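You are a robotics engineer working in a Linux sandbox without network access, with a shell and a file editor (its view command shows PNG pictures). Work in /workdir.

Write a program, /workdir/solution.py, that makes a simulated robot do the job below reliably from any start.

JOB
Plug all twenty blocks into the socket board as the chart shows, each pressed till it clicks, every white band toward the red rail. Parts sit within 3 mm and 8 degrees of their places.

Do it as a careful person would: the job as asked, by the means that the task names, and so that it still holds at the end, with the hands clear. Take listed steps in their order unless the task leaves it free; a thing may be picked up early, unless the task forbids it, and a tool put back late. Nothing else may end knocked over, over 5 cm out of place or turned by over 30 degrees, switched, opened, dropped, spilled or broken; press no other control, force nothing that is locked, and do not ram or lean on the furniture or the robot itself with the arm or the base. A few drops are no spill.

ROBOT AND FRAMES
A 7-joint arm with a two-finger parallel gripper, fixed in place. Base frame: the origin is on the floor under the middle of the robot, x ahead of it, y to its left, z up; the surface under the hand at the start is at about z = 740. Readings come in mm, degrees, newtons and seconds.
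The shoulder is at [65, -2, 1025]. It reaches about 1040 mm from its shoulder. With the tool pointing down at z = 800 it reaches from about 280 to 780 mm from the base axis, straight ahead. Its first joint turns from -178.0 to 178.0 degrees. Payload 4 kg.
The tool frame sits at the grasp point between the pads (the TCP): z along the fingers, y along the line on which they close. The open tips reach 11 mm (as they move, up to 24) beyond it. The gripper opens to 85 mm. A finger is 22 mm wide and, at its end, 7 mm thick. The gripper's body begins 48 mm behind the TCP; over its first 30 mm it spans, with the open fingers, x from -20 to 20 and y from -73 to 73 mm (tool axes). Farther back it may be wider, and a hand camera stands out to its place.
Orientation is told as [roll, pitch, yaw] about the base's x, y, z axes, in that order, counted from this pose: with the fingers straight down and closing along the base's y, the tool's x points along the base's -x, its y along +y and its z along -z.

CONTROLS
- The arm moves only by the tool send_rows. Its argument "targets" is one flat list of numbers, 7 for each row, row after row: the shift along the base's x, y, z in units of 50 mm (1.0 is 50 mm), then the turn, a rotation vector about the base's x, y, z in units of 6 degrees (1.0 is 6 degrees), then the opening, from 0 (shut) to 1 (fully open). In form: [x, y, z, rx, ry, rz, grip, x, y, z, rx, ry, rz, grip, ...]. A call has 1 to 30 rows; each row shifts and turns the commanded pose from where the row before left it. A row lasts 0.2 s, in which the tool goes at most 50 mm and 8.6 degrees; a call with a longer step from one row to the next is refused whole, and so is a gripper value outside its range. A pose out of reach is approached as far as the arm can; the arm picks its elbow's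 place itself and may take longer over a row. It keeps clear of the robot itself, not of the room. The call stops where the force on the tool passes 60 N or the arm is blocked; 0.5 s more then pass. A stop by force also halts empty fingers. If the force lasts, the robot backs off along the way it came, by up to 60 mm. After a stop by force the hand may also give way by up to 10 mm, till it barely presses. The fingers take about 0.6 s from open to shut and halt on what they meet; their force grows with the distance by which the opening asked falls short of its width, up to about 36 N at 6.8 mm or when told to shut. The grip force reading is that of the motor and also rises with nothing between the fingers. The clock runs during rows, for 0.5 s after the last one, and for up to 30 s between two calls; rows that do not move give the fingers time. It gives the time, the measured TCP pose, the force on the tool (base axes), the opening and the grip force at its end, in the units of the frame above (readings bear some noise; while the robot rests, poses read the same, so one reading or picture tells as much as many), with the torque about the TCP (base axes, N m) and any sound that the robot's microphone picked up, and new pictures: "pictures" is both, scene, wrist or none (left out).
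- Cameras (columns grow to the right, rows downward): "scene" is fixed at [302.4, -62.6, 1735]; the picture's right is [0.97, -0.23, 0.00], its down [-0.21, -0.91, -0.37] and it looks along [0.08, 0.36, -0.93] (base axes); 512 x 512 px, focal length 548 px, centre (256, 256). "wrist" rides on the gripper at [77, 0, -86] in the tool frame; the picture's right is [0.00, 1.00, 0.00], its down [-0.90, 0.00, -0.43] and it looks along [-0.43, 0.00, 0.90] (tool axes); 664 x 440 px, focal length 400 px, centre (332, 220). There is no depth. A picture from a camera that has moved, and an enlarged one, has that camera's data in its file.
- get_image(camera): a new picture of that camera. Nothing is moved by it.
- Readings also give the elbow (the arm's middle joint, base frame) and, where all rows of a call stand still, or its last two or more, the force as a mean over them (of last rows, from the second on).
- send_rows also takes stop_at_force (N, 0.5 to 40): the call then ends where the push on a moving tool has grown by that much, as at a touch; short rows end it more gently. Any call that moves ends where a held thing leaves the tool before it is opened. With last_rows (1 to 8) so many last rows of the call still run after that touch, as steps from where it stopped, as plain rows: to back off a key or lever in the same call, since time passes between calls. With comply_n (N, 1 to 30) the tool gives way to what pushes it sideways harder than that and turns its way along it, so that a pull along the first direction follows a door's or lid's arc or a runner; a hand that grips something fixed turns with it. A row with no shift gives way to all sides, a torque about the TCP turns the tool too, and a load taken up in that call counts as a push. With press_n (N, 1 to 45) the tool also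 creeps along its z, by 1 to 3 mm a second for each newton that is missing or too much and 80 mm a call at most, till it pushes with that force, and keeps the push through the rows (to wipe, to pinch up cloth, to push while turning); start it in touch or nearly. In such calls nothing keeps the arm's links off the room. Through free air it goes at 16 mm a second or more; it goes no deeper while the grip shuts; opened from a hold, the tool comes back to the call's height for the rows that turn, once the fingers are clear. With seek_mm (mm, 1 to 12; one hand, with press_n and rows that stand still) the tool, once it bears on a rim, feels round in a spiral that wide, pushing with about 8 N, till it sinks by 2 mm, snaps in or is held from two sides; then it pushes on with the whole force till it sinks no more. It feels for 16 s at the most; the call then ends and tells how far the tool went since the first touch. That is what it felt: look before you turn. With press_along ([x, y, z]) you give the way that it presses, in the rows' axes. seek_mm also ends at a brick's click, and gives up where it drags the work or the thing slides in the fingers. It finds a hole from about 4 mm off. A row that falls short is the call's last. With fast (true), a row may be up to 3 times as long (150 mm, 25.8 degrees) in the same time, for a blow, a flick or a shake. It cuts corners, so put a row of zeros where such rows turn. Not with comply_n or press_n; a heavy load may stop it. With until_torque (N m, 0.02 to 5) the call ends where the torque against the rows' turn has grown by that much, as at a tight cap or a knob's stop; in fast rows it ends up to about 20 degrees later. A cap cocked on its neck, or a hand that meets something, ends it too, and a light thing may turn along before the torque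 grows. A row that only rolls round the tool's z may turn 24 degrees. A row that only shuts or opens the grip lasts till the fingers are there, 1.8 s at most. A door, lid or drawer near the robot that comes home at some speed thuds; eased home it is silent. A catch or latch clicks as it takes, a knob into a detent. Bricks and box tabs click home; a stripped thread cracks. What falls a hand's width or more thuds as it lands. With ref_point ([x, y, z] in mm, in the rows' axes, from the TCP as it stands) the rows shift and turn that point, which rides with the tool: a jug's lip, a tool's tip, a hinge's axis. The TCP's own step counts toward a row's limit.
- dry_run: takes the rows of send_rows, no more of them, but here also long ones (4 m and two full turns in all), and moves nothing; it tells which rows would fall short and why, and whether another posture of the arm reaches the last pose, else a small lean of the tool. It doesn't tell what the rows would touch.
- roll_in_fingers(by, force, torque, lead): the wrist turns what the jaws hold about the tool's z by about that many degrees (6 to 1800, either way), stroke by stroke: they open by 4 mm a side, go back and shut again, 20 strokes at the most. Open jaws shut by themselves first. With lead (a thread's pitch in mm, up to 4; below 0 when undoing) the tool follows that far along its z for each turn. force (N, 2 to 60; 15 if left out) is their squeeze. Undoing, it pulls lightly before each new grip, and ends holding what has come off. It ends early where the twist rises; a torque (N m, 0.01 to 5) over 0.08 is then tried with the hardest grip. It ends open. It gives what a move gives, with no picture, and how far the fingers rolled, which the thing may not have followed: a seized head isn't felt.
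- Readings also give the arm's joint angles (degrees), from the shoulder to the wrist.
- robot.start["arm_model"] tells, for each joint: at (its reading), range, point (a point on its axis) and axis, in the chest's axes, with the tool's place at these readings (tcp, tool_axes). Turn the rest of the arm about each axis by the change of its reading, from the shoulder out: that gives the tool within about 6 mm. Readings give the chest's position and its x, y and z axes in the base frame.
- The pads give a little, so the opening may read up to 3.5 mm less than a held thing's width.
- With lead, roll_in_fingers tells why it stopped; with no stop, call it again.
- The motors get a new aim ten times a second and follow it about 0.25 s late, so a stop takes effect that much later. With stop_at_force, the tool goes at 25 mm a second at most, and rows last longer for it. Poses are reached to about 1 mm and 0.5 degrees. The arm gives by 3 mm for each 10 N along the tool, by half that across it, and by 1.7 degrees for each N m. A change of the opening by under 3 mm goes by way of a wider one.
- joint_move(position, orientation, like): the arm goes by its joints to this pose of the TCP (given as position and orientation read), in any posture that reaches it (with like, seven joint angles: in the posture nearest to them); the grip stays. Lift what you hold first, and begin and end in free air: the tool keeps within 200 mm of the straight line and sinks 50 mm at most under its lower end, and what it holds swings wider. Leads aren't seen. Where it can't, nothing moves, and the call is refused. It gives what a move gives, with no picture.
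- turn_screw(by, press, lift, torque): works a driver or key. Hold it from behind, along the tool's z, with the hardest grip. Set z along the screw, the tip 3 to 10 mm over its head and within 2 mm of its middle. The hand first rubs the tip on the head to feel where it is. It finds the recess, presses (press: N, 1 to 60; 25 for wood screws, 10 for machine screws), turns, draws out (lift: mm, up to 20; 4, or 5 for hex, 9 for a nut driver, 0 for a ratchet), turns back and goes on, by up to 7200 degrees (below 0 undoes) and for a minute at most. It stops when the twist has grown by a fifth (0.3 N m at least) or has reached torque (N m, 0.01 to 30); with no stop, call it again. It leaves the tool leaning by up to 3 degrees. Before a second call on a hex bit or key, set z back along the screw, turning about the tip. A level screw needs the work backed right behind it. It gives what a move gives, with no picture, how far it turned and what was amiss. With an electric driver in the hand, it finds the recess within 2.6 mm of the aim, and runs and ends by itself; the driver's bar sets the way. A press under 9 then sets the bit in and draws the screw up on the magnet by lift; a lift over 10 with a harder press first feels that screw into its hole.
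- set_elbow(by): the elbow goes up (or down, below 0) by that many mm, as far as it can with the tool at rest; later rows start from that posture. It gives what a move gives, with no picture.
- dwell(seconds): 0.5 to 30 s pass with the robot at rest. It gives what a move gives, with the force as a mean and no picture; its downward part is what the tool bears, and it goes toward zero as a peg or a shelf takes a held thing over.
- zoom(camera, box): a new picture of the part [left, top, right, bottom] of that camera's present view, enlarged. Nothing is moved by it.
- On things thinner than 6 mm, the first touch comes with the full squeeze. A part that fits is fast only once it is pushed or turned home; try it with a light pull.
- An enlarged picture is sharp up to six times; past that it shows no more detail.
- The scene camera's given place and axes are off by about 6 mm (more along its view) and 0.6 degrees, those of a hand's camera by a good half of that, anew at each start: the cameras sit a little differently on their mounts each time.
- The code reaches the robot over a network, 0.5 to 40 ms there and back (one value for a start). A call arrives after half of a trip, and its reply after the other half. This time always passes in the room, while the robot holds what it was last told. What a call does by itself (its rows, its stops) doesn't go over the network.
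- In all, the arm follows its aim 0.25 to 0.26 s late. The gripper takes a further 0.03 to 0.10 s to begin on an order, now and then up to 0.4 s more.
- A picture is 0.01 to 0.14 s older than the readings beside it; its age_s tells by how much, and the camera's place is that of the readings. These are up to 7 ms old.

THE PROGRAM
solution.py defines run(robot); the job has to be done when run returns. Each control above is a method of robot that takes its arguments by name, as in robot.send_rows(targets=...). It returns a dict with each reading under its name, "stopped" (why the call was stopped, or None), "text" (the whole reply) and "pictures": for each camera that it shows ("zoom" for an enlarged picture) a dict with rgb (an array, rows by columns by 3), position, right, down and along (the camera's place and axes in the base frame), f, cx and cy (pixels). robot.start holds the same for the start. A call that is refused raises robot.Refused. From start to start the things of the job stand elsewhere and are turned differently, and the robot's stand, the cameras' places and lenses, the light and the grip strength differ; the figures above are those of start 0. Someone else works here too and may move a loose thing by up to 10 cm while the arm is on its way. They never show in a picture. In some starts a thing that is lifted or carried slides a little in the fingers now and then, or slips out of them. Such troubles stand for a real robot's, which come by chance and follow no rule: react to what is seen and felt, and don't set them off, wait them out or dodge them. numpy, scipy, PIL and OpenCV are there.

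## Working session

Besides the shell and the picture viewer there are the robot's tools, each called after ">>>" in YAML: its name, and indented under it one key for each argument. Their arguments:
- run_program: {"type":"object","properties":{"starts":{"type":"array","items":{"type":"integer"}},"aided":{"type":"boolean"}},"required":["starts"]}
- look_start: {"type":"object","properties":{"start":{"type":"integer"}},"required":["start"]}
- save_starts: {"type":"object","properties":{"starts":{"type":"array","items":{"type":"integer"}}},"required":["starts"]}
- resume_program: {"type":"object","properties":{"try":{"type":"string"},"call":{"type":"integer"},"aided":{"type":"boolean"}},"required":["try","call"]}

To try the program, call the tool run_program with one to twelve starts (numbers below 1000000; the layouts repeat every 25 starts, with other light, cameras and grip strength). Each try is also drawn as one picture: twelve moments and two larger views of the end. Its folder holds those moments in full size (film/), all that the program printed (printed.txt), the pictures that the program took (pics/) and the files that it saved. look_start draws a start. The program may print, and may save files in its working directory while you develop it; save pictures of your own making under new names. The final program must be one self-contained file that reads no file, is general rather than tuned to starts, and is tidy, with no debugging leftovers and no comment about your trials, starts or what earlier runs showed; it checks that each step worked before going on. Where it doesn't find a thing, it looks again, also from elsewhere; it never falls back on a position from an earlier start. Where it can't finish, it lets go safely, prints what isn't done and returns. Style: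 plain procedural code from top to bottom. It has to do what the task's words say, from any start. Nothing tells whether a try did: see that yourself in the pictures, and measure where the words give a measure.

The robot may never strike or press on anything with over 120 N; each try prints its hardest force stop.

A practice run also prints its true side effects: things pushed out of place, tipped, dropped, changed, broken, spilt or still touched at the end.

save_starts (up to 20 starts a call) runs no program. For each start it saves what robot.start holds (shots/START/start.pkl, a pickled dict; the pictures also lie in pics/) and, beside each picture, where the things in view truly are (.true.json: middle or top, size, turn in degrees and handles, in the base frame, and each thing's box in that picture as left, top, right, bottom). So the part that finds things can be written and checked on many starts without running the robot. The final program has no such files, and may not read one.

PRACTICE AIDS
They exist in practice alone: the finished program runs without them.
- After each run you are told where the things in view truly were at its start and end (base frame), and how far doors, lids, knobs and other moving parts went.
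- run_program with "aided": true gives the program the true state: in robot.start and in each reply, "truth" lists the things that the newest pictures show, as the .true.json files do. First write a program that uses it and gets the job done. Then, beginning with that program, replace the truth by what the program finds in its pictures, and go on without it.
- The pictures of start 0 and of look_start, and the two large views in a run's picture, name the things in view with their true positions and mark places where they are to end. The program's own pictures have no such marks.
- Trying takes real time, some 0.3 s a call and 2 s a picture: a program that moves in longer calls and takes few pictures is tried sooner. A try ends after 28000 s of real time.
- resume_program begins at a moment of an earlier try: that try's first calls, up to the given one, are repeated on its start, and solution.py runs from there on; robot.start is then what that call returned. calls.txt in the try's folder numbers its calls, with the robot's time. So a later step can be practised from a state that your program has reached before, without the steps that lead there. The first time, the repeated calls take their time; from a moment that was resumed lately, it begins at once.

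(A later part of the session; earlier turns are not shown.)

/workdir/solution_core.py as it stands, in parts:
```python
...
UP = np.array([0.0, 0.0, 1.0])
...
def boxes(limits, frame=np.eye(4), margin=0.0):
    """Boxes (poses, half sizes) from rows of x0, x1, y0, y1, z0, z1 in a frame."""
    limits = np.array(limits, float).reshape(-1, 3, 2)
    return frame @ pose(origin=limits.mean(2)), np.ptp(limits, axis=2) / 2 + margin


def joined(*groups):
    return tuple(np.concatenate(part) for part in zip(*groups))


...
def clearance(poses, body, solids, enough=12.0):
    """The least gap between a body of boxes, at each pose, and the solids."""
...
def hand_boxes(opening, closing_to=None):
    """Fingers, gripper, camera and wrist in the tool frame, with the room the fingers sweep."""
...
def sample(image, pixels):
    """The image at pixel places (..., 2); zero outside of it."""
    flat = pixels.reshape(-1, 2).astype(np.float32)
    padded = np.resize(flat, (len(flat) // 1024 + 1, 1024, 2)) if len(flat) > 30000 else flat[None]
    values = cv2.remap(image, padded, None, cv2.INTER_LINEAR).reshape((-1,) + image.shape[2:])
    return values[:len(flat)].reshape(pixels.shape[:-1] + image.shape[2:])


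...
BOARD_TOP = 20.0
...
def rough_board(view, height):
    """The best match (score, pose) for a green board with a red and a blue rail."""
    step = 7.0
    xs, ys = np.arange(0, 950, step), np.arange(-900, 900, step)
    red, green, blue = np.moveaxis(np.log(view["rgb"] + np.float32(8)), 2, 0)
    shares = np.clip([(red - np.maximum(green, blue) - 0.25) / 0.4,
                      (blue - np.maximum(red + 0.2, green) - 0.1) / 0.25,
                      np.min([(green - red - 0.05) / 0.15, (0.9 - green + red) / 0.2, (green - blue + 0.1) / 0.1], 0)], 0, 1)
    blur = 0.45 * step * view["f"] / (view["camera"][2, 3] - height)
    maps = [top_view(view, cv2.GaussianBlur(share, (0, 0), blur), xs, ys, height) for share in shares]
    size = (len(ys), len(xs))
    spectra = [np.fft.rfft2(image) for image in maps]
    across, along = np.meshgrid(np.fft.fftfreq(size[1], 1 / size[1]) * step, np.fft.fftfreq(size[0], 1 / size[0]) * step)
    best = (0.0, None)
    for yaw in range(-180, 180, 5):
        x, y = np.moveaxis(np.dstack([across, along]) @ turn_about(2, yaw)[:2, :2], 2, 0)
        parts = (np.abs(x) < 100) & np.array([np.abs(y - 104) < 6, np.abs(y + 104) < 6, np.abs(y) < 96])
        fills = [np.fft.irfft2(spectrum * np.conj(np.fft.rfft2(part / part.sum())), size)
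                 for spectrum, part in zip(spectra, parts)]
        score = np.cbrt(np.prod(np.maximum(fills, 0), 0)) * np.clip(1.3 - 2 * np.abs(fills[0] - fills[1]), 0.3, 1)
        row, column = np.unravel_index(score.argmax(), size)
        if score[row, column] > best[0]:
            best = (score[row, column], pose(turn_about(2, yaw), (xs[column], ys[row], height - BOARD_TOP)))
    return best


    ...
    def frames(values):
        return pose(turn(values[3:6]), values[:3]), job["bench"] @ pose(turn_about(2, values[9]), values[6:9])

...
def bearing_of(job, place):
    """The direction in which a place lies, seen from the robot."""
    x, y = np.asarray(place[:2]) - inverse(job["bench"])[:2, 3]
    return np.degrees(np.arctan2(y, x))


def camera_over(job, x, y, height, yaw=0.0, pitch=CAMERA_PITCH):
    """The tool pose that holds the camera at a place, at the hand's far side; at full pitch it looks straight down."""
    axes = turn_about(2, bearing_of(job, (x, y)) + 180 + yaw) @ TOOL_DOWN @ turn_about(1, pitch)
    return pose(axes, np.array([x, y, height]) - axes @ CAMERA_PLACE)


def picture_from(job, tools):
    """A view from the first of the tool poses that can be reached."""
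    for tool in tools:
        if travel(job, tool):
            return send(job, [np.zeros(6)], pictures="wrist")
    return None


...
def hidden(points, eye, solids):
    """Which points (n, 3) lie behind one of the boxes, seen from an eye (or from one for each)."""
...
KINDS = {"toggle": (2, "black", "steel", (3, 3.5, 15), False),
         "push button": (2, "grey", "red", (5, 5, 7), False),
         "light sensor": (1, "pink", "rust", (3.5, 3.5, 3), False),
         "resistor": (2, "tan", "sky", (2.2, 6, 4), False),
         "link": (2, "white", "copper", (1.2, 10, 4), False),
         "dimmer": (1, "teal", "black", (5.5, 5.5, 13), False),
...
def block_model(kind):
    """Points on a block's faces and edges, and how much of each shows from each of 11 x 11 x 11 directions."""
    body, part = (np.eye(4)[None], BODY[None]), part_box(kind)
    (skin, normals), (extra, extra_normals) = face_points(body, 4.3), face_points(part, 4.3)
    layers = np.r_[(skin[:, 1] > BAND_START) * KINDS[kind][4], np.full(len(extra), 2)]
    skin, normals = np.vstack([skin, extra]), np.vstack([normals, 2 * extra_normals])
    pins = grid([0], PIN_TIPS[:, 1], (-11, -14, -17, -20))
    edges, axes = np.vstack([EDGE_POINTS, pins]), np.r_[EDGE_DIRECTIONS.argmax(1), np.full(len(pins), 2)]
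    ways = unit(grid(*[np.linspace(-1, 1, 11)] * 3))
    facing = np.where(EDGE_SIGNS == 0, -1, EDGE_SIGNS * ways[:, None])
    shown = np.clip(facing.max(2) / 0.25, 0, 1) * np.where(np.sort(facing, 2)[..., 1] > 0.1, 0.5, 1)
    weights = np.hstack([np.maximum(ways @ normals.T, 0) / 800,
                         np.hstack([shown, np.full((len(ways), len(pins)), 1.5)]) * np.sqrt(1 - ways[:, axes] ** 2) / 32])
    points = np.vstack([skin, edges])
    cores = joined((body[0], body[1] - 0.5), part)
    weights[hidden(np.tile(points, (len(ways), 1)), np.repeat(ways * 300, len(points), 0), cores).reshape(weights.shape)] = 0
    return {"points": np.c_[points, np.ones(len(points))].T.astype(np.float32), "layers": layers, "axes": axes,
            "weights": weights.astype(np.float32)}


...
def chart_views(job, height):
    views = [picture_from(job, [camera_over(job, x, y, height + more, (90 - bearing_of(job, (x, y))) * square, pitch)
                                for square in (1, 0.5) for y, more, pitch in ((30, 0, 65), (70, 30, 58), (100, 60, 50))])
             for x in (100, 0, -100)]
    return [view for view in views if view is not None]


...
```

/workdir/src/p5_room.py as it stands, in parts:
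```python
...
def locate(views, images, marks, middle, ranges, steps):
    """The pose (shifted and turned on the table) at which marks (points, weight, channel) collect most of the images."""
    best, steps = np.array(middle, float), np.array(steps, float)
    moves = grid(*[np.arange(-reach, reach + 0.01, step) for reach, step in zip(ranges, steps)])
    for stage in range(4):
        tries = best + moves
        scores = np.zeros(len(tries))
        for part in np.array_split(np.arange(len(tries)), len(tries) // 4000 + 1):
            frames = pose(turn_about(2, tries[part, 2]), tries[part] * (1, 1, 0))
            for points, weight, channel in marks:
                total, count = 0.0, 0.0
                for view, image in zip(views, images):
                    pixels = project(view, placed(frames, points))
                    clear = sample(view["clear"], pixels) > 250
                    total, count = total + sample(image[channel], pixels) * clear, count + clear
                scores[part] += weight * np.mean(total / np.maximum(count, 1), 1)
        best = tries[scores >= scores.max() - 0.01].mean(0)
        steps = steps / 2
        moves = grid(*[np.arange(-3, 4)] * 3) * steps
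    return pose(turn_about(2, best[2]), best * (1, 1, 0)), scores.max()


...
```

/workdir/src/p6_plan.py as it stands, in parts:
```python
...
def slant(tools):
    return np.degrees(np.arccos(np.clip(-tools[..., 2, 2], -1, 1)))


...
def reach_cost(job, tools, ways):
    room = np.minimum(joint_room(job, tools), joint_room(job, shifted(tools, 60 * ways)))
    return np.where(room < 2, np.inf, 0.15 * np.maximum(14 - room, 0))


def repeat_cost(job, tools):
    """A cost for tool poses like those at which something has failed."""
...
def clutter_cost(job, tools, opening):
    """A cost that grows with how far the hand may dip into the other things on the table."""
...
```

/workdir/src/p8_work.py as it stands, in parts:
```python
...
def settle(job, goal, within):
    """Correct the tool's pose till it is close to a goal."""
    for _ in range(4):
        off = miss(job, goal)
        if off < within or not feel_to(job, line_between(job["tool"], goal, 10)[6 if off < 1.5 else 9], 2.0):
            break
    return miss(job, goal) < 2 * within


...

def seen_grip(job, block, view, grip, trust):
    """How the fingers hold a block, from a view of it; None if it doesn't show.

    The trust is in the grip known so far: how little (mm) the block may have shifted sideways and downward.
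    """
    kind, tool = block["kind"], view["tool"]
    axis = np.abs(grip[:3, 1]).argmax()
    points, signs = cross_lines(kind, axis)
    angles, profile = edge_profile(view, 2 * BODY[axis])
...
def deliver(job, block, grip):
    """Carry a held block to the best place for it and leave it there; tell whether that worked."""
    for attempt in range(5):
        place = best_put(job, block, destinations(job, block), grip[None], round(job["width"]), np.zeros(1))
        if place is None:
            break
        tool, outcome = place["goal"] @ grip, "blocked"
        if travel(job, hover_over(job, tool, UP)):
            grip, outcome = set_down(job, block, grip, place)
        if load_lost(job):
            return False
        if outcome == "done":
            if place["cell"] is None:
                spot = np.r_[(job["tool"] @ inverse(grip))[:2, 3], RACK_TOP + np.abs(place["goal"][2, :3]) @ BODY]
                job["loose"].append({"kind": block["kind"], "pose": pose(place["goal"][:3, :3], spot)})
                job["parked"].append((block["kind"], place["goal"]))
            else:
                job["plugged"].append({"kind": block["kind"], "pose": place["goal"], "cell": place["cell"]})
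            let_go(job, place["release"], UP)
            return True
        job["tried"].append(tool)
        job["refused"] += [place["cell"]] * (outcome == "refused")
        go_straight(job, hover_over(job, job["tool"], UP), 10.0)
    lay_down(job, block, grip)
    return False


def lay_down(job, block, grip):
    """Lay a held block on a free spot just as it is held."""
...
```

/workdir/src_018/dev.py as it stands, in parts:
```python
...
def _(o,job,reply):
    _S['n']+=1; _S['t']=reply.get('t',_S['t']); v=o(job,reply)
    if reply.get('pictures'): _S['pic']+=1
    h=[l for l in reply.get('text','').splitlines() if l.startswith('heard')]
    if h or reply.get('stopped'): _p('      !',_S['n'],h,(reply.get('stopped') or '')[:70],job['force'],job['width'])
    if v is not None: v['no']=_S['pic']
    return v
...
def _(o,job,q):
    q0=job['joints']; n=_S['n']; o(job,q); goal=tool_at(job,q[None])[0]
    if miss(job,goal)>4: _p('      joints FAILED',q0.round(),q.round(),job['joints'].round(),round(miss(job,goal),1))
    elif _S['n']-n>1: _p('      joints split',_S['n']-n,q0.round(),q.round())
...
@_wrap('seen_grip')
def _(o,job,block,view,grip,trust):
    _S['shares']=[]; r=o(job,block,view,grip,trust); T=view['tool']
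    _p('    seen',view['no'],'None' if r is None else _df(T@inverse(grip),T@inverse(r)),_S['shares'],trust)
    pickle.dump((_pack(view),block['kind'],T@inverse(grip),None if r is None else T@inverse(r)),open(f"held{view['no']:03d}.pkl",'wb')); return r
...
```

```bash
cd /workdir; python - <<'EOF'
def sub(path, old, new, n=1):
    s=open(path).read(); assert s.count(old)==n,(path,old,s.count(old)); open(path,'w').write(s.replace(old,new))
sub('src/p5_room.py','for stage in range(4):','for _ in range(4):')
sub('src/p8_work.py','seen_grip(job, block,','seen_grip(block,',3)
sub('src/dev.py','''def _(o,job,block,view,grip,trust):
    _S['shares']=[]; r=o(job,block,view,grip,trust)''','''def _(o,block,view,grip,trust):
    _S['shares']=[]; r=o(block,view,grip,trust)''')
sub('src/p8_work.py','    for attempt in range(5):','    for _ in range(5):')
sub('src/p8_work.py','lay_down(job, block, grip)','lay_down(job, block)',2)
EOF
cat src/p[0-9]*.py > solution_core.py; awk 'length>120{print FILENAME":"FNR": "$0}' src/p[0-9]*.py
```

```text
src/p2_bench.py:17:                       np.min([(green - red - 0.05) / 0.15, (0.9 - green + red) / 0.2, (green - blue + 0.1) / 0.1], 0)], 0, 1)
src/p2_bench.py:22:     across, along = np.meshgrid(np.fft.fftfreq(size[1], 1 / size[1]) * step, np.fft.fftfreq(size[0], 1 / size[0]) * step)
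src/p4_blocks.py:141:                          np.hstack([shown, np.full((len(ways), len(pins)), 1.5)]) * np.sqrt(1 - ways[:, axes] ** 2) / 32])
src/p4_blocks.py:144:     weights[hidden(np.tile(points, (len(ways), 1)), np.repeat(ways * 300, len(points), 0), cores).reshape(weights.shape)] = 0
src/p4_blocks.py:205:             votes[row, inside] += sample(blob + spot * (1 if KINDS[kind][2] in ("black", "steel", "white") else 1.5), pixels)
src/p4_blocks.py:227:         scores[np.einsum("nij,ij->n", blocks[:, :3, :3], chosen[-1][:3, :3]) > 1 + 2 * np.cos(np.radians(apart))] = -np.inf
src/p5_room.py:15:     """The pose (shifted and turned on the table) at which marks (points, weight, channel) collect most of the images."""
src/p5_room.py:118:     job["supports"] = joined(boxes([(-104.5, 104.5, -111, 111, -20, BOARD_TOP)]), *[boxes(bars, rack) for rack in racks])
src/p6_plan.py:35:         clear[widths == width] = clearance(grips[widths == width], hand_boxes(width), (frames[1:], halves[1:]), 1.0) > 0.8
src/p6_plan.py:147:     base = reach_cost(job, tools, UP) + repeat_cost(job, tools) + clutter_cost(job, tools, width) + (slant(tools) / 45) ** 2
src/p7_look.py:10:                                 for square in (1, 0.5) for y, more, pitch in ((30, 0, 65), (70, 30, 58), (100, 60, 50))])
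```

```bash
cd /workdir; python - <<'EOF'
def sub(path, old, new, n=1):
    s=open(path).read(); assert s.count(old)==n,(path,old,s.count(old)); open(path,'w').write(s.replace(old,new))
sub('src/p2_bench.py','''    shares = np.clip([(red - np.maximum(green, blue) - 0.25) / 0.4,
                      (blue - np.maximum(red + 0.2, green) - 0.1) / 0.25,
                      np.min([(green - red - 0.05) / 0.15, (0.9 - green + red) / 0.2, (green - blue + 0.1) / 0.1], 0)], 0, 1)
''','''    greenness = np.min([(green - red - 0.05) / 0.15, (0.9 - green + red) / 0.2, (green - blue + 0.1) / 0.1], 0)
    shares = np.clip([(red - np.maximum(green, blue) - 0.25) / 0.4,
                      (blue - np.maximum(red + 0.2, green) - 0.1) / 0.25, greenness], 0, 1)
''')
sub('src/p2_bench.py','''np.meshgrid(np.fft.fftfreq(size[1], 1 / size[1]) * step, np.fft.fftfreq(size[0], 1 / size[0]) * step)''','''np.meshgrid(*[np.fft.fftfreq(count, 1 / count) * step for count in size[::-1]])''')
sub('src/p4_blocks.py','''    weights = np.hstack([np.maximum(ways @ normals.T, 0) / 800,
                         np.hstack([shown, np.full((len(ways), len(pins)), 1.5)]) * np.sqrt(1 - ways[:, axes] ** 2) / 32])
''','''    shown = np.hstack([shown, np.full((len(ways), len(pins)), 1.5)])
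    weights = np.hstack([np.maximum(ways @ normals.T, 0) / 800, shown * np.sqrt(1 - ways[:, axes] ** 2) / 32])
''')
sub('src/p4_blocks.py','''    weights[hidden(np.tile(points, (len(ways), 1)), np.repeat(ways * 300, len(points), 0), cores).reshape(weights.shape)] = 0
''','''    behind = hidden(np.tile(points, (len(ways), 1)), np.repeat(ways * 300, len(points), 0), cores)
    weights[behind.reshape(weights.shape)] = 0
''')
sub('src/p4_blocks.py','''            votes[row, inside] += sample(blob + spot * (1 if KINDS[kind][2] in ("black", "steel", "white") else 1.5), pixels)
''','''            weight = 1 if KINDS[kind][2] in ("black", "steel", "white") else 1.5
            votes[row, inside] += sample(blob + weight * spot, pixels)
''')
sub('src/p4_blocks.py','''        scores[np.einsum("nij,ij->n", blocks[:, :3, :3], chosen[-1][:3, :3]) > 1 + 2 * np.cos(np.radians(apart))] = -np.inf
''','''        traces = np.einsum("nij,ij->n", blocks[:, :3, :3], chosen[-1][:3, :3])
        scores[traces > 1 + 2 * np.cos(np.radians(apart))] = -np.inf
''')
sub('src/p5_room.py','''"""The pose (shifted and turned on the table) at which marks (points, weight, channel) collect most of the images."""''','''"""The pose on the table at which marks (points, weight, channel) collect most of the images."""''')
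sub('src/p5_room.py','''    job["supports"] = joined(boxes([(-104.5, 104.5, -111, 111, -20, BOARD_TOP)]), *[boxes(bars, rack) for rack in racks])''','''    job["supports"] = joined(boxes([(-104.5, 104.5, -111, 111, -20, BOARD_TOP)]),
                             *[boxes(bars, rack) for rack in racks])''')
sub('src/p6_plan.py','''        clear[widths == width] = clearance(grips[widths == width], hand_boxes(width), (frames[1:], halves[1:]), 1.0) > 0.8
''','''        rows = widths == width
        clear[rows] = clearance(grips[rows], hand_boxes(width), (frames[1:], halves[1:]), 1.0) > 0.8
''')
sub('src/p6_plan.py','''    base = reach_cost(job, tools, UP) + repeat_cost(job, tools) + clutter_cost(job, tools, width) + (slant(tools) / 45) ** 2
''','''    base = (reach_cost(job, tools, UP) + repeat_cost(job, tools) + clutter_cost(job, tools, width)
            + (slant(tools) / 45) ** 2)
''')
sub('src/p7_look.py','''    views = [picture_from(job, [camera_over(job, x, y, height + more, (90 - bearing_of(job, (x, y))) * square, pitch)
                                for square in (1, 0.5) for y, more, pitch in ((30, 0, 65), (70, 30, 58), (100, 60, 50))])
''','''    """Views of the chart that stands behind the board."""
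    stands = ((30, 0, 65), (70, 30, 58), (100, 60, 50))
    views = [picture_from(job, [camera_over(job, x, y, height + more, (90 - bearing_of(job, (x, y))) * square, pitch)
                                for square in (1, 0.5) for y, more, pitch in stands])
''')
EOF
awk 'length>120{print FILENAME":"FNR": "$0}' src/p[0-9]*.py; sh build.sh src/dev.py; python -c "import ast;ast.parse(open('solution.py').read())"; cat src/p[0-9]*.py > solution_core.py; du -sh runs; df -h . | tail -1
```

```text
4.9G	runs
/dev/vda        252G  6.4G   75G   8% /
```

>>> run_program:
  starts: [150,151,152,153,154,155,157,162,163,168,169,173]

```text
start 150: the program ran to its end; ended at 989 s after 520 calls; force stops 0; side effects: none; picture: runs/020_start150/film.png
truly, at the start (base frame, mm): toggle block middle [650.0, 241.0, 763.0], turned -86.0 degrees; resistor block middle [625.0, 169.0, 758.0], turned -42.0 degrees; diode block middle [351.0, 457.0, 758.0], turned 138.0 degrees; red lamp block middle [322.0, 103.0, 749.0], turned 24.0 degrees; push button block middle [384.0, 158.0, 759.0], turned -158.0 degrees; link block middle [582.0, 12.0, 757.0], turned -19.0 degrees; power resistor block middle [90.0, 319.0, 749.0], turned 131.0 degrees; green lamp block middle [588.0, 369.0, 761.0], turned 19.0 degrees; toggle block middle [277.0, 584.0, 763.0], turned 44.0 degrees; dimmer block middle [425.0, 529.0, 762.0], turned 34.0 degrees; resistor block middle [565.0, 161.0, 758.0], turned 52.0 degrees; yellow lamp block middle [101.0, 371.0, 761.0], turned 127.0 degrees; push button block middle [589.0, 117.0, 759.0], turned -62.0 degrees; diode block middle [303.0, 184.0, 758.0], turned 151.0 degrees; link block middle [230.0, 247.0, 757.0], turned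 -155.0 degrees; buzzer block middle [158.0, 450.0, 760.0], turned 129.0 degrees
truly, at the end (base frame, mm): toggle block middle [390.0, 445.0, 768.0], turned 135.0 degrees; resistor block middle [354.0, 409.0, 763.0], turned 135.0 degrees; diode block middle [443.0, 320.0, 763.0], turned -45.0 degrees; red lamp block middle [284.0, 339.0, 766.0], turned -45.0 degrees; push button block middle [419.0, 415.0, 764.0], turned -45.0 degrees; link block middle [384.0, 380.0, 763.0], turned 135.0 degrees; power resistor block middle [473.0, 291.0, 765.0], turned 135.0 degrees; green lamp block middle [313.0, 309.0, 766.0], turned -45.0 degrees; toggle block middle [449.0, 385.0, 768.0], turned 135.0 degrees; dimmer block middle [414.0, 350.0, 767.0], turned -45.0 degrees; resistor block middle [378.0, 315.0, 763.0], turned 136.0 degrees; yellow lamp block middle [343.0, 279.0, 766.0], turned -45.0 degrees; push button block middle [479.0, 356.0, 764.0], turned -45.0 degrees; diode block middle [319.0, 374.0, 763.0], turned -45.0 degrees; link block middle [408.0, 285.0, 763.0], turned 135.0 degrees; buzzer block middle [373.0, 250.0, 765.0], turned -45.0 degrees

start 151: the program ran to its end; ended at 1294 s after 670 calls; force stops 0; side effects: none; picture: runs/020_start151/film.png
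truly, at the start (base frame, mm): toggle block middle [384.0, 159.0, 763.0], turned -108.0 degrees; resistor block middle [615.0, 66.0, 758.0], turned 111.0 degrees; diode block middle [290.0, 240.0, 758.0], turned 176.0 degrees; red lamp block middle [703.0, 228.0, 761.0], turned -116.0 degrees; push button block middle [535.0, 17.0, 759.0], turned 146.0 degrees; link block middle [553.0, 247.0, 757.0], turned -21.0 degrees; power resistor block middle [193.0, 301.0, 760.0], turned 170.0 degrees; green lamp block middle [620.0, 183.0, 763.0], turned -120.0 degrees; toggle block middle [190.0, 426.0, 763.0], turned -129.0 degrees; dimmer block middle [359.0, 219.0, 762.0], turned 12.0 degrees; resistor block middle [639.0, 119.0, 758.0], turned 160.0 degrees; yellow lamp block middle [152.0, 360.0, 761.0], turned -130.0 degrees; push button block middle [765.0, 236.0, 759.0], turned 39.0 degrees; diode block middle [520.0, 199.0, 760.0], turned 124.0 degrees; link block middle [491.0, 39.0, 757.0], turned -141.0 degrees; buzzer block middle [490.0, 506.0, 760.0], turned 71.0 degrees
truly, at the end (base frame, mm): toggle block middle [520.0, 385.0, 768.0], turned -45.0 degrees; resistor block middle [425.0, 409.0, 763.0], turned 135.0 degrees; diode block middle [514.0, 320.0, 763.0], turned -45.0 degrees; red lamp block middle [354.0, 339.0, 766.0], turned -45.0 degrees; push button block middle [490.0, 415.0, 764.0], turned 135.0 degrees; link block middle [479.0, 285.0, 763.0], turned -45.0 degrees; power resistor block middle [419.0, 344.0, 765.0], turned 135.0 degrees; green lamp block middle [384.0, 309.0, 766.0], turned -45.0 degrees; toggle block middle [460.0, 445.0, 768.0], turned 135.0 degrees; dimmer block middle [484.0, 350.0, 767.0], turned 135.0 degrees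; resistor block middle [449.0, 315.0, 763.0], turned 136.0 degrees; yellow lamp block middle [414.0, 279.0, 766.0], turned -45.0 degrees; push button block middle [549.0, 356.0, 764.0], turned 135.0 degrees; diode block middle [390.0, 374.0, 763.0], turned -45.0 degrees; link block middle [455.0, 380.0, 763.0], turned 135.0 degrees; buzzer block middle [443.0, 250.0, 765.0], turned -45.0 degrees

start 152: the program ran to its end; ended at 1072 s after 551 calls; force stops 0; side effects: none; picture: runs/020_start152/film.png
truly, at the start (base frame, mm): toggle block middle [310.0, 363.0, 749.0], turned 175.0 degrees; resistor block middle [561.0, 120.0, 758.0], turned 84.0 degrees; diode block middle [434.0, 728.0, 758.0], turned -41.0 degrees; red lamp block middle [476.0, 120.0, 761.0], turned -71.0 degrees; push button block middle [391.0, 231.0, 759.0], turned 130.0 degrees; link block middle [665.0, 193.0, 757.0], turned -64.0 degrees; power resistor block middle [159.0, 439.0, 760.0], turned -175.0 degrees; green lamp block middle [675.0, 107.0, 761.0], turned 118.0 degrees; toggle block middle [214.0, 497.0, 763.0], turned 165.0 degrees; dimmer block middle [353.0, 302.0, 749.0], turned -10.0 degrees; resistor block middle [717.0, 419.0, 756.0], turned -144.0 degrees; yellow lamp block middle [191.0, 372.0, 761.0], turned 90.0 degrees; push button block middle [343.0, 248.0, 759.0], turned 168.0 degrees; diode block middle [274.0, 351.0, 758.0], turned 43.0 degrees; link block middle [565.0, 528.0, 757.0], turned 66.0 degrees; buzzer block middle [614.0, 449.0, 760.0], turned -117.0 degrees
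truly, at the end (base frame, mm): toggle block middle [460.0, 515.0, 768.0], turned -45.0 degrees; resistor block middle [449.0, 385.0, 763.0], turned 135.0 degrees; diode block middle [514.0, 391.0, 763.0], turned -45.0 degrees; red lamp block middle [354.0, 409.0, 766.0], turned -45.0 degrees; push button block middle [490.0, 486.0, 764.0], turned 135.0 degrees; link block middle [479.0, 356.0, 763.0], turned -45.0 degrees; power resistor block middle [544.0, 361.0, 765.0], turned 135.0 degrees; green lamp block middle [384.0, 380.0, 766.0], turned -45.0 degrees; toggle block middle [520.0, 456.0, 768.0], turned 135.0 degrees; dimmer block middle [484.0, 421.0, 767.0], turned -45.0 degrees; resistor block middle [425.0, 480.0, 763.0], turned -44.0 degrees; yellow lamp block middle [414.0, 350.0, 766.0], turned -45.0 degrees; push button block middle [549.0, 426.0, 764.0], turned 135.0 degrees; diode block middle [390.0, 445.0, 763.0], turned -44.0 degrees; link block middle [455.0, 450.0, 763.0], turned -45.0 degrees; buzzer block middle [443.0, 320.0, 765.0], turned -45.0 degrees

start 153: the program ran to its end; ended at 874 s after 430 calls; force stops 0; side effects: none; picture: runs/020_start153/film.png
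truly, at the start (base frame, mm): toggle block middle [607.0, 403.0, 763.0], turned 67.0 degrees; resistor block middle [551.0, 148.0, 758.0], turned 29.0 degrees; diode block middle [273.0, 498.0, 760.0], turned 135.0 degrees; red lamp block middle [241.0, 268.0, 761.0], turned -144.0 degrees; push button block middle [613.0, 156.0, 759.0], turned 138.0 degrees; link block middle [808.0, 337.0, 757.0], turned -130.0 degrees; power resistor block middle [531.0, 502.0, 760.0], turned 41.0 degrees; green lamp block middle [449.0, 80.0, 761.0], turned 15.0 degrees; toggle block middle [289.0, 241.0, 763.0], turned -72.0 degrees; dimmer block middle [152.0, 373.0, 762.0], turned -175.0 degrees; resistor block middle [656.0, 71.0, 758.0], turned 97.0 degrees; yellow lamp block middle [292.0, 597.0, 761.0], turned 63.0 degrees; push button block middle [430.0, 151.0, 761.0], turned -45.0 degrees; diode block middle [329.0, 212.0, 758.0], turned 107.0 degrees; link block middle [459.0, 566.0, 757.0], turned -39.0 degrees; buzzer block middle [358.0, 465.0, 760.0], turned 145.0 degrees
truly, at the end (base frame, mm): toggle block middle [425.0, 480.0, 768.0], turned 135.0 degrees; resistor block middle [390.0, 445.0, 763.0], turned 136.0 degrees; diode block middle [354.0, 409.0, 763.0], turned -45.0 degrees; red lamp block middle [319.0, 374.0, 766.0], turned -45.0 degrees; push button block middle [455.0, 450.0, 764.0], turned -45.0 degrees; link block middle [443.0, 320.0, 763.0], turned -45.0 degrees; power resistor block middle [384.0, 380.0, 765.0], turned -45.0 degrees; green lamp block middle [349.0, 344.0, 766.0], turned -45.0 degrees; toggle block middle [484.0, 421.0, 768.0], turned -45.0 degrees; dimmer block middle [449.0, 385.0, 767.0], turned 135.0 degrees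; resistor block middle [414.0, 350.0, 763.0], turned 135.0 degrees; yellow lamp block middle [378.0, 315.0, 766.0], turned -45.0 degrees; push button block middle [514.0, 391.0, 764.0], turned 135.0 degrees; diode block middle [479.0, 356.0, 763.0], turned -45.0 degrees; link block middle [419.0, 415.0, 763.0], turned -45.0 degrees; buzzer block middle [408.0, 285.0, 765.0], turned -45.0 degrees

start 154: the program ran to its end; ended at 1170 s after 575 calls; force stops 0; side effects: none; picture: runs/020_start154/film.png
truly, at the start (base frame, mm): toggle block middle [376.0, 149.0, 763.0], turned -119.0 degrees; resistor block middle [871.0, 258.0, 758.0], turned -103.0 degrees; diode block middle [347.0, 510.0, 758.0], turned -132.0 degrees; red lamp block middle [550.0, -46.0, 761.0], turned 74.0 degrees; push button block middle [681.0, 332.0, 759.0], turned 162.0 degrees; link block middle [741.0, 158.0, 757.0], turned -142.0 degrees; power resistor block middle [198.0, 300.0, 760.0], turned 50.0 degrees; green lamp block middle [383.0, 194.0, 749.0], turned 156.0 degrees; toggle block middle [294.0, 226.0, 763.0], turned 117.0 degrees; dimmer block middle [434.0, 116.0, 762.0], turned -2.0 degrees; resistor block middle [667.0, 28.0, 758.0], turned -37.0 degrees; yellow lamp block middle [338.0, 275.0, 749.0], turned -67.0 degrees; push button block middle [546.0, 460.0, 759.0], turned -75.0 degrees; diode block middle [363.0, 232.0, 749.0], turned 3.0 degrees; link block middle [620.0, 1.0, 757.0], turned -84.0 degrees; buzzer block middle [426.0, 436.0, 762.0], turned -45.0 degrees
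truly, at the end (base frame, mm): toggle block middle [555.0, 350.0, 768.0], turned 135.0 degrees; resistor block middle [484.0, 279.0, 763.0], turned -45.0 degrees; diode block middle [549.0, 285.0, 763.0], turned -44.0 degrees; red lamp block middle [390.0, 303.0, 766.0], turned -45.0 degrees; push button block middle [525.0, 380.0, 764.0], turned -45.0 degrees; link block middle [490.0, 344.0, 763.0], turned 135.0 degrees; power resistor block middle [579.0, 255.0, 765.0], turned -44.0 degrees; green lamp block middle [419.0, 274.0, 766.0], turned -46.0 degrees; toggle block middle [496.0, 409.0, 768.0], turned 135.0 degrees; dimmer block middle [520.0, 315.0, 767.0], turned -45.0 degrees; resistor block middle [460.0, 374.0, 763.0], turned -45.0 degrees; yellow lamp block middle [449.0, 244.0, 766.0], turned -45.0 degrees; push button block middle [585.0, 320.0, 764.0], turned 135.0 degrees; diode block middle [425.0, 339.0, 763.0], turned -45.0 degrees; link block middle [514.0, 250.0, 763.0], turned -45.0 degrees; buzzer block middle [479.0, 214.0, 765.0], turned -45.0 degrees

start 155: the program ran to its end; ended at 1322 s after 657 calls; force stops 0; side effects: none; picture: runs/020_start155/film.png
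truly, at the start (base frame, mm): toggle block middle [739.0, 159.0, 763.0], turned 75.0 degrees; resistor block middle [556.0, -17.0, 758.0], turned -56.0 degrees; diode block middle [306.0, 178.0, 756.0], turned 153.0 degrees; red lamp block middle [414.0, 68.0, 761.0], turned 167.0 degrees; push button block middle [282.0, 191.0, 759.0], turned 89.0 degrees; link block middle [672.0, 78.0, 757.0], turned -98.0 degrees; power resistor block middle [329.0, 132.0, 760.0], turned 162.0 degrees; green lamp block middle [551.0, 177.0, 754.0], turned 133.0 degrees; toggle block middle [155.0, 289.0, 763.0], turned -36.0 degrees; dimmer block middle [255.0, 397.0, 762.0], turned 32.0 degrees; resistor block middle [615.0, 2.0, 758.0], turned 139.0 degrees; yellow lamp block middle [228.0, 366.0, 749.0], turned 8.0 degrees; push button block middle [583.0, 362.0, 759.0], turned -169.0 degrees; diode block middle [334.0, 299.0, 749.0], turned -45.0 degrees; link block middle [632.0, 56.0, 757.0], turned 45.0 degrees; buzzer block middle [382.0, 118.0, 760.0], turned 110.0 degrees
truly, at the end (base frame, mm): toggle block middle [520.0, 315.0, 768.0], turned -45.0 degrees; resistor block middle [425.0, 339.0, 763.0], turned -45.0 degrees; diode block middle [390.0, 303.0, 763.0], turned -45.0 degrees; red lamp block middle [354.0, 268.0, 766.0], turned -45.0 degrees; push button block middle [549.0, 285.0, 764.0], turned 135.0 degrees; link block middle [455.0, 309.0, 763.0], turned -45.0 degrees; power resistor block middle [544.0, 220.0, 765.0], turned -45.0 degrees; green lamp block middle [384.0, 238.0, 766.0], turned -47.0 degrees; toggle block middle [460.0, 374.0, 768.0], turned -45.0 degrees; dimmer block middle [484.0, 279.0, 767.0], turned 134.0 degrees; resistor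 block middle [449.0, 244.0, 763.0], turned -44.0 degrees; yellow lamp block middle [414.0, 209.0, 766.0], turned -46.0 degrees; push button block middle [490.0, 344.0, 764.0], turned 135.0 degrees; diode block middle [514.0, 250.0, 763.0], turned -45.0 degrees; link block middle [479.0, 214.0, 763.0], turned 136.0 degrees; buzzer block middle [443.0, 179.0, 765.0], turned -45.0 degrees

start 157: the program ran to its end; ended at 1199 s after 618 calls; force stops 0; side effects: none; picture: runs/020_start157/film.png
truly, at the start (base frame, mm): toggle block middle [194.0, 229.0, 763.0], turned 160.0 degrees; resistor block middle [719.0, 207.0, 758.0], turned -168.0 degrees; diode block middle [121.0, 359.0, 757.0], turned -77.0 degrees; red lamp block middle [485.0, 181.0, 753.0], turned 135.0 degrees; push button block middle [260.0, 177.0, 759.0], turned -54.0 degrees; link block middle [675.0, 174.0, 757.0], turned -88.0 degrees; power resistor block middle [242.0, 269.0, 760.0], turned 84.0 degrees; green lamp block middle [555.0, 41.0, 749.0], turned 11.0 degrees; toggle block middle [372.0, 404.0, 754.0], turned -41.0 degrees; dimmer block middle [554.0, 379.0, 762.0], turned 107.0 degrees; resistor block middle [596.0, 337.0, 758.0], turned -174.0 degrees; yellow lamp block middle [236.0, 459.0, 749.0], turned -41.0 degrees; push button block middle [623.0, 112.0, 759.0], turned -14.0 degrees; diode block middle [321.0, 134.0, 758.0], turned 68.0 degrees; link block middle [670.0, 307.0, 749.0], turned 3.0 degrees; buzzer block middle [470.0, 466.0, 760.0], turned -97.0 degrees
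truly, at the end (base frame, mm): toggle block middle [484.0, 350.0, 768.0], turned 135.0 degrees; resistor block middle [414.0, 279.0, 763.0], turned 135.0 degrees; diode block middle [354.0, 339.0, 763.0], turned -45.0 degrees; red lamp block middle [319.0, 303.0, 766.0], turned -45.0 degrees; push button block middle [455.0, 380.0, 764.0], turned -45.0 degrees; link block middle [443.0, 250.0, 763.0], turned -45.0 degrees; power resistor block middle [384.0, 309.0, 765.0], turned -45.0 degrees; green lamp block middle [349.0, 274.0, 766.0], turned -45.0 degrees; toggle block middle [425.0, 409.0, 768.0], turned 135.0 degrees; dimmer block middle [449.0, 315.0, 767.0], turned 135.0 degrees; resistor block middle [390.0, 374.0, 763.0], turned 135.0 degrees; yellow lamp block middle [378.0, 244.0, 766.0], turned -45.0 degrees; push button block middle [514.0, 320.0, 764.0], turned -46.0 degrees; diode block middle [479.0, 285.0, 763.0], turned -45.0 degrees; link block middle [419.0, 344.0, 763.0], turned -45.0 degrees; buzzer block middle [408.0, 214.0, 765.0], turned -44.0 degrees

start 162: the program ran to its end; ended at 1219 s after 636 calls; force stops 0; side effects: none; picture: runs/020_start162/film.png
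truly, at the start (base frame, mm): toggle block middle [842.0, 244.0, 763.0], turned 46.0 degrees; resistor block middle [661.0, 404.0, 754.0], turned -147.0 degrees; diode block middle [404.0, 208.0, 758.0], turned -78.0 degrees; red lamp block middle [561.0, 10.0, 749.0], turned -119.0 degrees; push button block middle [256.0, 257.0, 759.0], turned -119.0 degrees; link block middle [645.0, 2.0, 756.0], turned 55.0 degrees; power resistor block middle [328.0, 267.0, 760.0], turned -29.0 degrees; green lamp block middle [680.0, 320.0, 761.0], turned -71.0 degrees; toggle block middle [333.0, 201.0, 763.0], turned 79.0 degrees; dimmer block middle [411.0, 421.0, 764.0], turned 133.0 degrees; resistor block middle [619.0, 244.0, 749.0], turned 135.0 degrees; yellow lamp block middle [374.0, 160.0, 761.0], turned 46.0 degrees; push button block middle [703.0, 100.0, 759.0], turned 137.0 degrees; diode block middle [443.0, 114.0, 758.0], turned 44.0 degrees; link block middle [622.0, 87.0, 754.0], turned -62.0 degrees; buzzer block middle [242.0, 375.0, 760.0], turned 76.0 degrees
truly, at the end (base frame, mm): toggle block middle [555.0, 350.0, 768.0], turned 134.0 degrees; resistor block middle [460.0, 374.0, 763.0], turned -44.0 degrees; diode block middle [549.0, 285.0, 763.0], turned -45.0 degrees; red lamp block middle [390.0, 303.0, 766.0], turned -45.0 degrees; push button block middle [585.0, 320.0, 764.0], turned 135.0 degrees; link block middle [514.0, 250.0, 763.0], turned 134.0 degrees; power resistor block middle [455.0, 309.0, 765.0], turned -44.0 degrees; green lamp block middle [419.0, 274.0, 766.0], turned -45.0 degrees; toggle block middle [496.0, 409.0, 768.0], turned -45.0 degrees; dimmer block middle [520.0, 315.0, 767.0], turned 135.0 degrees;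 resistor block middle [484.0, 279.0, 763.0], turned -45.0 degrees; yellow lamp block middle [449.0, 244.0, 766.0], turned -45.0 degrees; push button block middle [525.0, 380.0, 764.0], turned -44.0 degrees; diode block middle [425.0, 339.0, 763.0], turned -45.0 degrees; link block middle [490.0, 344.0, 763.0], turned -45.0 degrees; buzzer block middle [479.0, 214.0, 765.0], turned -45.0 degrees

start 163: the program ran to its end; ended at 1097 s after 607 calls; force stops 0; side effects: none; picture: runs/020_start163/film.png
truly, at the start (base frame, mm): toggle block middle [426.0, 139.0, 763.0], turned -164.0 degrees; resistor block middle [707.0, 90.0, 758.0], turned 53.0 degrees; diode block middle [363.0, 511.0, 749.0], turned -30.0 degrees; red lamp block middle [482.0, 180.0, 761.0], turned -36.0 degrees; push button block middle [792.0, 203.0, 759.0], turned -84.0 degrees; link block middle [876.0, 384.0, 757.0], turned 125.0 degrees; power resistor block middle [221.0, 392.0, 749.0], turned -37.0 degrees; green lamp block middle [658.0, 47.0, 761.0], turned 76.0 degrees; toggle block middle [377.0, 240.0, 763.0], turned -68.0 degrees; dimmer block middle [644.0, 433.0, 762.0], turned 70.0 degrees; resistor block middle [502.0, 71.0, 758.0], turned -27.0 degrees; yellow lamp block middle [516.0, 486.0, 762.0], turned 20.0 degrees; push button block middle [416.0, 381.0, 758.0], turned -70.0 degrees; diode block middle [363.0, 602.0, 749.0], turned -60.0 degrees; link block middle [433.0, 214.0, 757.0], turned -149.0 degrees; buzzer block middle [730.0, 363.0, 760.0], turned 66.0 degrees
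truly, at the end (base frame, mm): toggle block middle [531.0, 445.0, 768.0], turned -44.0 degrees; resistor block middle [496.0, 409.0, 763.0], turned -45.0 degrees; diode block middle [585.0, 320.0, 763.0], turned -45.0 degrees; red lamp block middle [425.0, 339.0, 766.0], turned -44.0 degrees; push button block middle [620.0, 356.0, 764.0], turned -45.0 degrees; link block middle [525.0, 380.0, 763.0], turned 134.0 degrees; power resistor block middle [614.0, 291.0, 765.0], turned -45.0 degrees; green lamp block middle [455.0, 309.0, 766.0], turned -45.0 degrees; toggle block middle [590.0, 385.0, 768.0], turned -46.0 degrees; dimmer block middle [555.0, 350.0, 767.0], turned 135.0 degrees; resistor block middle [520.0, 315.0, 763.0], turned -46.0 degrees; yellow lamp block middle [484.0, 279.0, 766.0], turned -45.0 degrees; push button block middle [561.0, 415.0, 764.0], turned 135.0 degrees; diode block middle [460.0, 374.0, 763.0], turned -45.0 degrees; link block middle [549.0, 285.0, 763.0], turned 135.0 degrees; buzzer block middle [514.0, 250.0, 765.0], turned -45.0 degrees

start 168: the program ran to its end; ended at 1115 s after 605 calls; force stops 0; side effects: none; picture: runs/020_start168/film.png
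truly, at the start (base frame, mm): toggle block middle [476.0, 66.0, 763.0], turned -51.0 degrees; resistor block middle [675.0, 192.0, 758.0], turned 122.0 degrees; diode block middle [273.0, 498.0, 760.0], turned 135.0 degrees; red lamp block middle [358.0, 149.0, 761.0], turned -10.0 degrees; push button block middle [595.0, 187.0, 759.0], turned -97.0 degrees; link block middle [381.0, 207.0, 757.0], turned -91.0 degrees; power resistor block middle [217.0, 530.0, 753.0], turned 143.0 degrees; green lamp block middle [738.0, 283.0, 761.0], turned 85.0 degrees; toggle block middle [235.0, 295.0, 763.0], turned 70.0 degrees; dimmer block middle [136.0, 433.0, 762.0], turned 157.0 degrees; resistor block middle [478.0, 534.0, 758.0], turned -55.0 degrees; yellow lamp block middle [538.0, 517.0, 761.0], turned 79.0 degrees; push button block middle [561.0, 101.0, 759.0], turned 11.0 degrees; diode block middle [291.0, 560.0, 758.0], turned 140.0 degrees; link block middle [575.0, 436.0, 757.0], turned 65.0 degrees; buzzer block middle [355.0, 463.0, 754.0], turned -45.0 degrees
truly, at the end (base frame, mm): toggle block middle [484.0, 421.0, 768.0], turned -45.0 degrees; resistor block middle [390.0, 445.0, 763.0], turned 135.0 degrees; diode block middle [354.0, 409.0, 763.0], turned -45.0 degrees; red lamp block middle [319.0, 374.0, 766.0], turned -45.0 degrees; push button block middle [514.0, 391.0, 764.0], turned -45.0 degrees; link block middle [419.0, 415.0, 763.0], turned 135.0 degrees; power resistor block middle [508.0, 326.0, 765.0], turned 135.0 degrees; green lamp block middle [349.0, 344.0, 766.0], turned -45.0 degrees; toggle block middle [425.0, 480.0, 768.0], turned -45.0 degrees; dimmer block middle [449.0, 385.0, 767.0], turned 135.0 degrees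; resistor block middle [414.0, 350.0, 763.0], turned -45.0 degrees; yellow lamp block middle [378.0, 315.0, 766.0], turned -45.0 degrees; push button block middle [455.0, 450.0, 764.0], turned 135.0 degrees; diode block middle [479.0, 356.0, 763.0], turned -45.0 degrees; link block middle [443.0, 320.0, 763.0], turned 135.0 degrees; buzzer block middle [408.0, 285.0, 765.0], turned -45.0 degrees

start 169: the program ran to its end; ended at 5409 s after 2880 calls; force stops 0; side effects: none; picture: runs/020_start169/film.png
truly, at the start (base frame, mm): toggle block middle [404.0, 193.0, 763.0], turned 2.0 degrees; resistor block middle [674.0, 299.0, 749.0], turned -45.0 degrees; diode block middle [470.0, 638.0, 758.0], turned -176.0 degrees; red lamp block middle [389.0, 274.0, 761.0], turned 38.0 degrees; push button block middle [316.0, 271.0, 759.0], turned 112.0 degrees; link block middle [706.0, 116.0, 757.0], turned 18.0 degrees; power resistor block middle [241.0, 337.0, 760.0], turned 55.0 degrees; green lamp block middle [783.0, 170.0, 761.0], turned 179.0 degrees; toggle block middle [398.0, 396.0, 765.0], turned 66.0 degrees; dimmer block middle [633.0, 474.0, 762.0], turned 107.0 degrees; resistor block middle [825.0, 227.0, 758.0], turned -125.0 degrees; yellow lamp block middle [551.0, 510.0, 761.0], turned -13.0 degrees; push button block middle [380.0, 342.0, 759.0], turned -60.0 degrees; diode block middle [290.0, 300.0, 749.0], turned -21.0 degrees; link block middle [506.0, 135.0, 757.0], turned 48.0 degrees; buzzer block middle [669.0, 418.0, 760.0], turned -58.0 degrees
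truly, at the end (base frame, mm): toggle block middle [421.0, 503.0, 765.0], turned 135.0 degrees; resistor block middle [674.0, 299.0, 749.0], turned -45.0 degrees; diode block middle [611.0, 235.0, 749.0], turned 135.0 degrees; red lamp block middle [676.0, 255.0, 763.0], turned -45.0 degrees; push button block middle [549.0, 128.0, 761.0], turned -45.0 degrees; link block middle [305.0, 534.0, 756.0], turned 134.0 degrees; power resistor block middle [569.0, 193.0, 752.0], turned -45.0 degrees; green lamp block middle [463.0, 547.0, 763.0], turned -45.0 degrees; toggle block middle [399.0, 362.0, 757.0], turned 108.0 degrees; dimmer block middle [431.0, 583.0, 749.0], turned -50.0 degrees; resistor block middle [389.0, 538.0, 757.0], turned -40.0 degrees; yellow lamp block middle [295.0, 377.0, 763.0], turned -45.0 degrees; push button block middle [380.0, 341.0, 759.0], turned -60.0 degrees; link block middle [514.0, 163.0, 749.0], turned 6.0 degrees; buzzer block middle [344.0, 496.0, 749.0], turned 135.0 degrees; light sensor block middle [378.0, 461.0, 759.0], turned -45.0 degrees
Not done: these blocks are not plugged in: resistor, link, push button, power resistor, capacitor, resistor, toggle, bulb, dimmer, power resistor, diode, yellow lamp, buzzer, toggle, link, light sensor, push button, green lamp, diode, red lamp

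start 173: the program ran to its end; ended at 1004 s after 491 calls; force stops 0; side effects: none; picture: runs/020_start173/film.png
truly, at the start (base frame, mm): toggle block middle [571.0, 134.0, 763.0], turned -94.0 degrees; resistor block middle [718.0, 353.0, 760.0], turned -163.0 degrees; diode block middle [284.0, 370.0, 758.0], turned 42.0 degrees; red lamp block middle [642.0, 290.0, 763.0], turned 135.0 degrees; push button block middle [694.0, 228.0, 759.0], turned 48.0 degrees; link block middle [736.0, 281.0, 757.0], turned -165.0 degrees; power resistor block middle [300.0, 572.0, 760.0], turned 170.0 degrees; green lamp block middle [760.0, 341.0, 749.0], turned -179.0 degrees; toggle block middle [432.0, 269.0, 763.0], turned 100.0 degrees; dimmer block middle [421.0, 530.0, 763.0], turned -135.0 degrees; resistor block middle [606.0, 340.0, 760.0], turned -120.0 degrees; yellow lamp block middle [234.0, 535.0, 761.0], turned 106.0 degrees; push button block middle [656.0, 168.0, 759.0], turned 29.0 degrees; diode block middle [371.0, 474.0, 758.0], turned 121.0 degrees; link block middle [474.0, 170.0, 757.0], turned -78.0 degrees; buzzer block middle [628.0, 552.0, 760.0], turned 125.0 degrees
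truly, at the end (base frame, mm): toggle block middle [555.0, 491.0, 768.0], turned -45.0 degrees; resistor block middle [460.0, 515.0, 763.0], turned -45.0 degrees; diode block middle [425.0, 480.0, 763.0], turned -44.0 degrees; red lamp block middle [390.0, 445.0, 766.0], turned -45.0 degrees; push button block middle [525.0, 521.0, 764.0], turned -46.0 degrees; link block middle [514.0, 391.0, 763.0], turned -45.0 degrees; power resistor block middle [455.0, 450.0, 765.0], turned 135.0 degrees; green lamp block middle [419.0, 415.0, 766.0], turned -45.0 degrees; toggle block middle [496.0, 551.0, 768.0], turned -45.0 degrees; dimmer block middle [520.0, 456.0, 767.0], turned -44.0 degrees; resistor block middle [484.0, 421.0, 763.0], turned 135.0 degrees; yellow lamp block middle [449.0, 385.0, 766.0], turned -45.0 degrees; push button block middle [585.0, 462.0, 764.0], turned -45.0 degrees; diode block middle [549.0, 426.0, 763.0], turned -46.0 degrees; link block middle [490.0, 486.0, 763.0], turned -45.0 degrees; buzzer block middle [479.0, 356.0, 765.0], turned -45.0 degrees
```

```bash
cd /workdir; sed 's/  */ /g' runs/020_start169/log.txt | head -75 | cut -c1-190
```

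```text
bench [507.9 362.4 739.9] t0 y-45 robot [-103.1 -615.3] views 29 racks ['[-187.5 -20.2 0. ] t0 y0', '[168.4 -16.7 -0. ] t0 y-0'] ['chart', 'solar kit'] wanted True 68 117.6 116
 find 32 views [-380. -250. 9.] [480. 330. 39.] 20 missing 32 s
 dimmer [ 9.6 167.5 23. ] t0 y153 S2.51 s0.75 p0.92
 power resistor [-234.9 34.3 9. ] t90 y-108 S2.43 s0.72 p1.09
 red lamp [ -22.1 -146.3 23. ] t0 y84 S2.38 s0.70 p0.92
 light sensor [ 306.8 -160. 23. ] t0 y14 S2.37 s0.76 p0.87
 yellow lamp [-74. 135. 23.] t0 y32 S2.34 s0.64 p0.91
 green lamp [330.2 58.9 23. ] t0 y-136 S2.29 s0.73 p0.84
 power resistor [-171.2 -206.1 23. ] t0 y101 S2.19 s0.65 p0.92
 capacitor [-214.2 -155.3 9.2] t97 y7 S2.16 s0.79 p0.79
 push button [ -70.9 -200. 23. ] t0 y-23 S2.15 s0.73 p0.81
 buzzer [ 74.3 153.5 23. ] t0 y-14 S2.15 s0.71 p0.75
 resistor [319.7 128.9 23. ] t0 y100 S2.07 s0.71 p0.71
 diode [-221.6 168.7 23. ] t0 y-130 S2.03 s0.73 p0.57
 push button [ -76. -103.9 23. ] t0 y-14 S1.92 s0.80 p0.83
 bulb [-201.9 -98.4 23. ] t0 y30 S1.89 s0.77 p0.86
 toggle [ 46.3 -192.7 23. ] t0 y-133 S1.74 s0.67 p0.39
 diode [-105.6 -196.1 9. ] t90 y-157 S1.73 s0.63 p0.42
 link [314. -34.2 23. ] t0 y63 S1.26 s0.76 p-0.12
 link [ 159.4 -161.3 23. ] t0 y94 S1.21 s0.81 p0.12
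 resistor [157.8 72.5 11.6] t80 y179 S1.20 s0.55 p0.48
 NOT FOUND ['toggle']
 find 9 views [-259.9 9.3 9. ] [-209.9 59.3 59. ] 2 missing 1 s
 power resistor [-234.8 34.3 9. ] t90 y71 S2.46 s0.74 p1.14
 NOT FOUND ['toggle']
 find 10 views [-239.2 -180.3 9. ] [-189.2 -130.3 59. ] 2 missing 1 s
 capacitor [-214.9 -155.5 9. ] t90 y6 S2.26 s0.85 p0.95
 NOT FOUND ['toggle']
 find 10 views [-130.6 -221.1 9. ] [ -80.6 -171.1 59. ] 2 missing 2 s
 diode [-105.8 -196.2 9. ] t90 y-157 S1.97 s0.70 p0.49
 NOT FOUND ['toggle']
 swung ['straight'] [ 69. 25. 23. 116. -14. 45. 7.] [ 43. 48. 36. 82. -20. 45. 0.]
 find 7 views [289. -59.2 9. ] [339. -9.2 59. ] 2 missing 3 s
 link [314.1 -34.2 23. ] t0 y64 S1.25 s0.79 p-0.25
 NOT FOUND ['toggle']
 find 10 views [ 134.4 -186.3 9. ] [ 184.4 -136.3 59. ] 2 missing 1 s
 link [ 159.4 -161.7 23. ] t0 y94 S1.12 s0.77 p0.06
 NOT FOUND ['toggle']
 find 10 views [132.8 47.5 9. ] [182.8 97.5 59. ] 2 missing 2 s
 resistor [157.8 72.6 11.4] t68 y-180 S1.49 s0.85 p0.41
 NOT FOUND ['toggle']
 find 24 views [-380. -250. 9.] [480. 330. 39.] 1 missing 5 s
 NOT FOUND ['toggle']
MOVE 1 diode [-105.5 -196.2 9. ] t90 y-157 c2.3/14.5 w34/47 tw0 0>0 cell None call 174 t 318.2 real 559 cpu 90
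 open 47.0 47.2 [-0.2 1.1 0.5]
 refit diode 1 [83] [-0.5 0.2 -0. 0. -0. 0.1] s0.87 p0.54 e0.88
 feel 42.3 -> [-0.1 -0.5 0.5 -0.1 -0.3 0.1] [-0.6 0.4 -0.2] True
 ! 179 [] stopped in row 5: the force on the tool changed by as much as was aske [-1. -0.3 1. ] 47.2
 feel 18.6 -> [ 0.1 0.3 9.7 0. -0.3 0.1] [-1. -0.3 1. ] False
 open 47.0 47.2 [ 0.6 -0.4 1. ]
 TAKE FAILED
 swung ['straight'] [ 79. -9. 18. 138. 17. 30. -28.] [ 67. 10. 56. 127. -34. 47. 59.]
 find 4 views [-220.5 -311.2 9. ] [ 9.5 -81.2 59. ] 2 missing 2 s
 diode [-105.8 -196.2 9. ] t90 y-156 S2.16 s0.74 p0.54
 NOT FOUND ['toggle']
MOVE 2 diode [-105.8 -196.2 9. ] t90 y-156 c2.3/14.5 w34/47 tw0 0>0 cell None call 191 t 383.7 real 606 cpu 95
 open 47.0 47.1 [-0.9 0.1 0.7]
 refit diode 1 [88] [-0.4 0. -0. 0. -0. -0. ] s0.79 p0.23 e0.83
 feel 42.7 -> [ 0.9 -0.3 0.1 0.3 0.3 0.1] [0.4 0.1 0.3] True
 feel 0.5 -> [-0.8 -0. 0.5 0.1 -0.4 0.1] [-0.2 -0.8 0.1] True
 ! 197 [] stopped in row 5: the force on the tool changed by as much as was aske [ 0.3 -0.8 0.2] 47.1
 feel 18.5 -> [ 0.4 -0.7 9.7 0.2 -0.1 0.1] [ 0.3 -0.8 0.2] False
 open 47.0 47.1 [-0.6 -0.5 0.2]
 TAKE FAILED
 swung ['straight'] [ 79. -8. 18. 138. 17. 30. -28.] [ 67. 10. 57. 127. -35. 47. 59.]
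 find 4 views [-220.8 -311.2 9. ] [ 9.2 -81.2 59. ] 2 missing 2 s
 diode [-105.9 -196.2 9. ] t90 y-157 S2.15 s0.72 p0.55
 NOT FOUND ['toggle']
MOVE 3 link [314.1 -34.3 23. ] t0 y63 c1.1/1.5 w18/31 tw0 0>0 cell 5 call 209 t 415.8 real 646 cpu 102
 open 31.0 31.5 [-1.1 -0.2 0. ]
 refit link 1 [93] [ 0.2 0.1 0. -0. -0. 0.1] s0.89 p-0.30 e0.67
 feel 30.0 -> [-0.8 -0.5 0.2 0. -0.1 0. ] [ 0.2 -0.1 -0.2] True
 feel 0.6 -> [ 0.1 0.2 -0.9 -0.5 0.1 0. ] [-1.1 -0.3 -0.1] True
 feel 17.2 -> [-0.1 0.6 0.7 0. -0.1 0. ] [-0.1 0. -0.5] True
 open 0.0 18.3 [-0.7 -0.7 -0.3]
```

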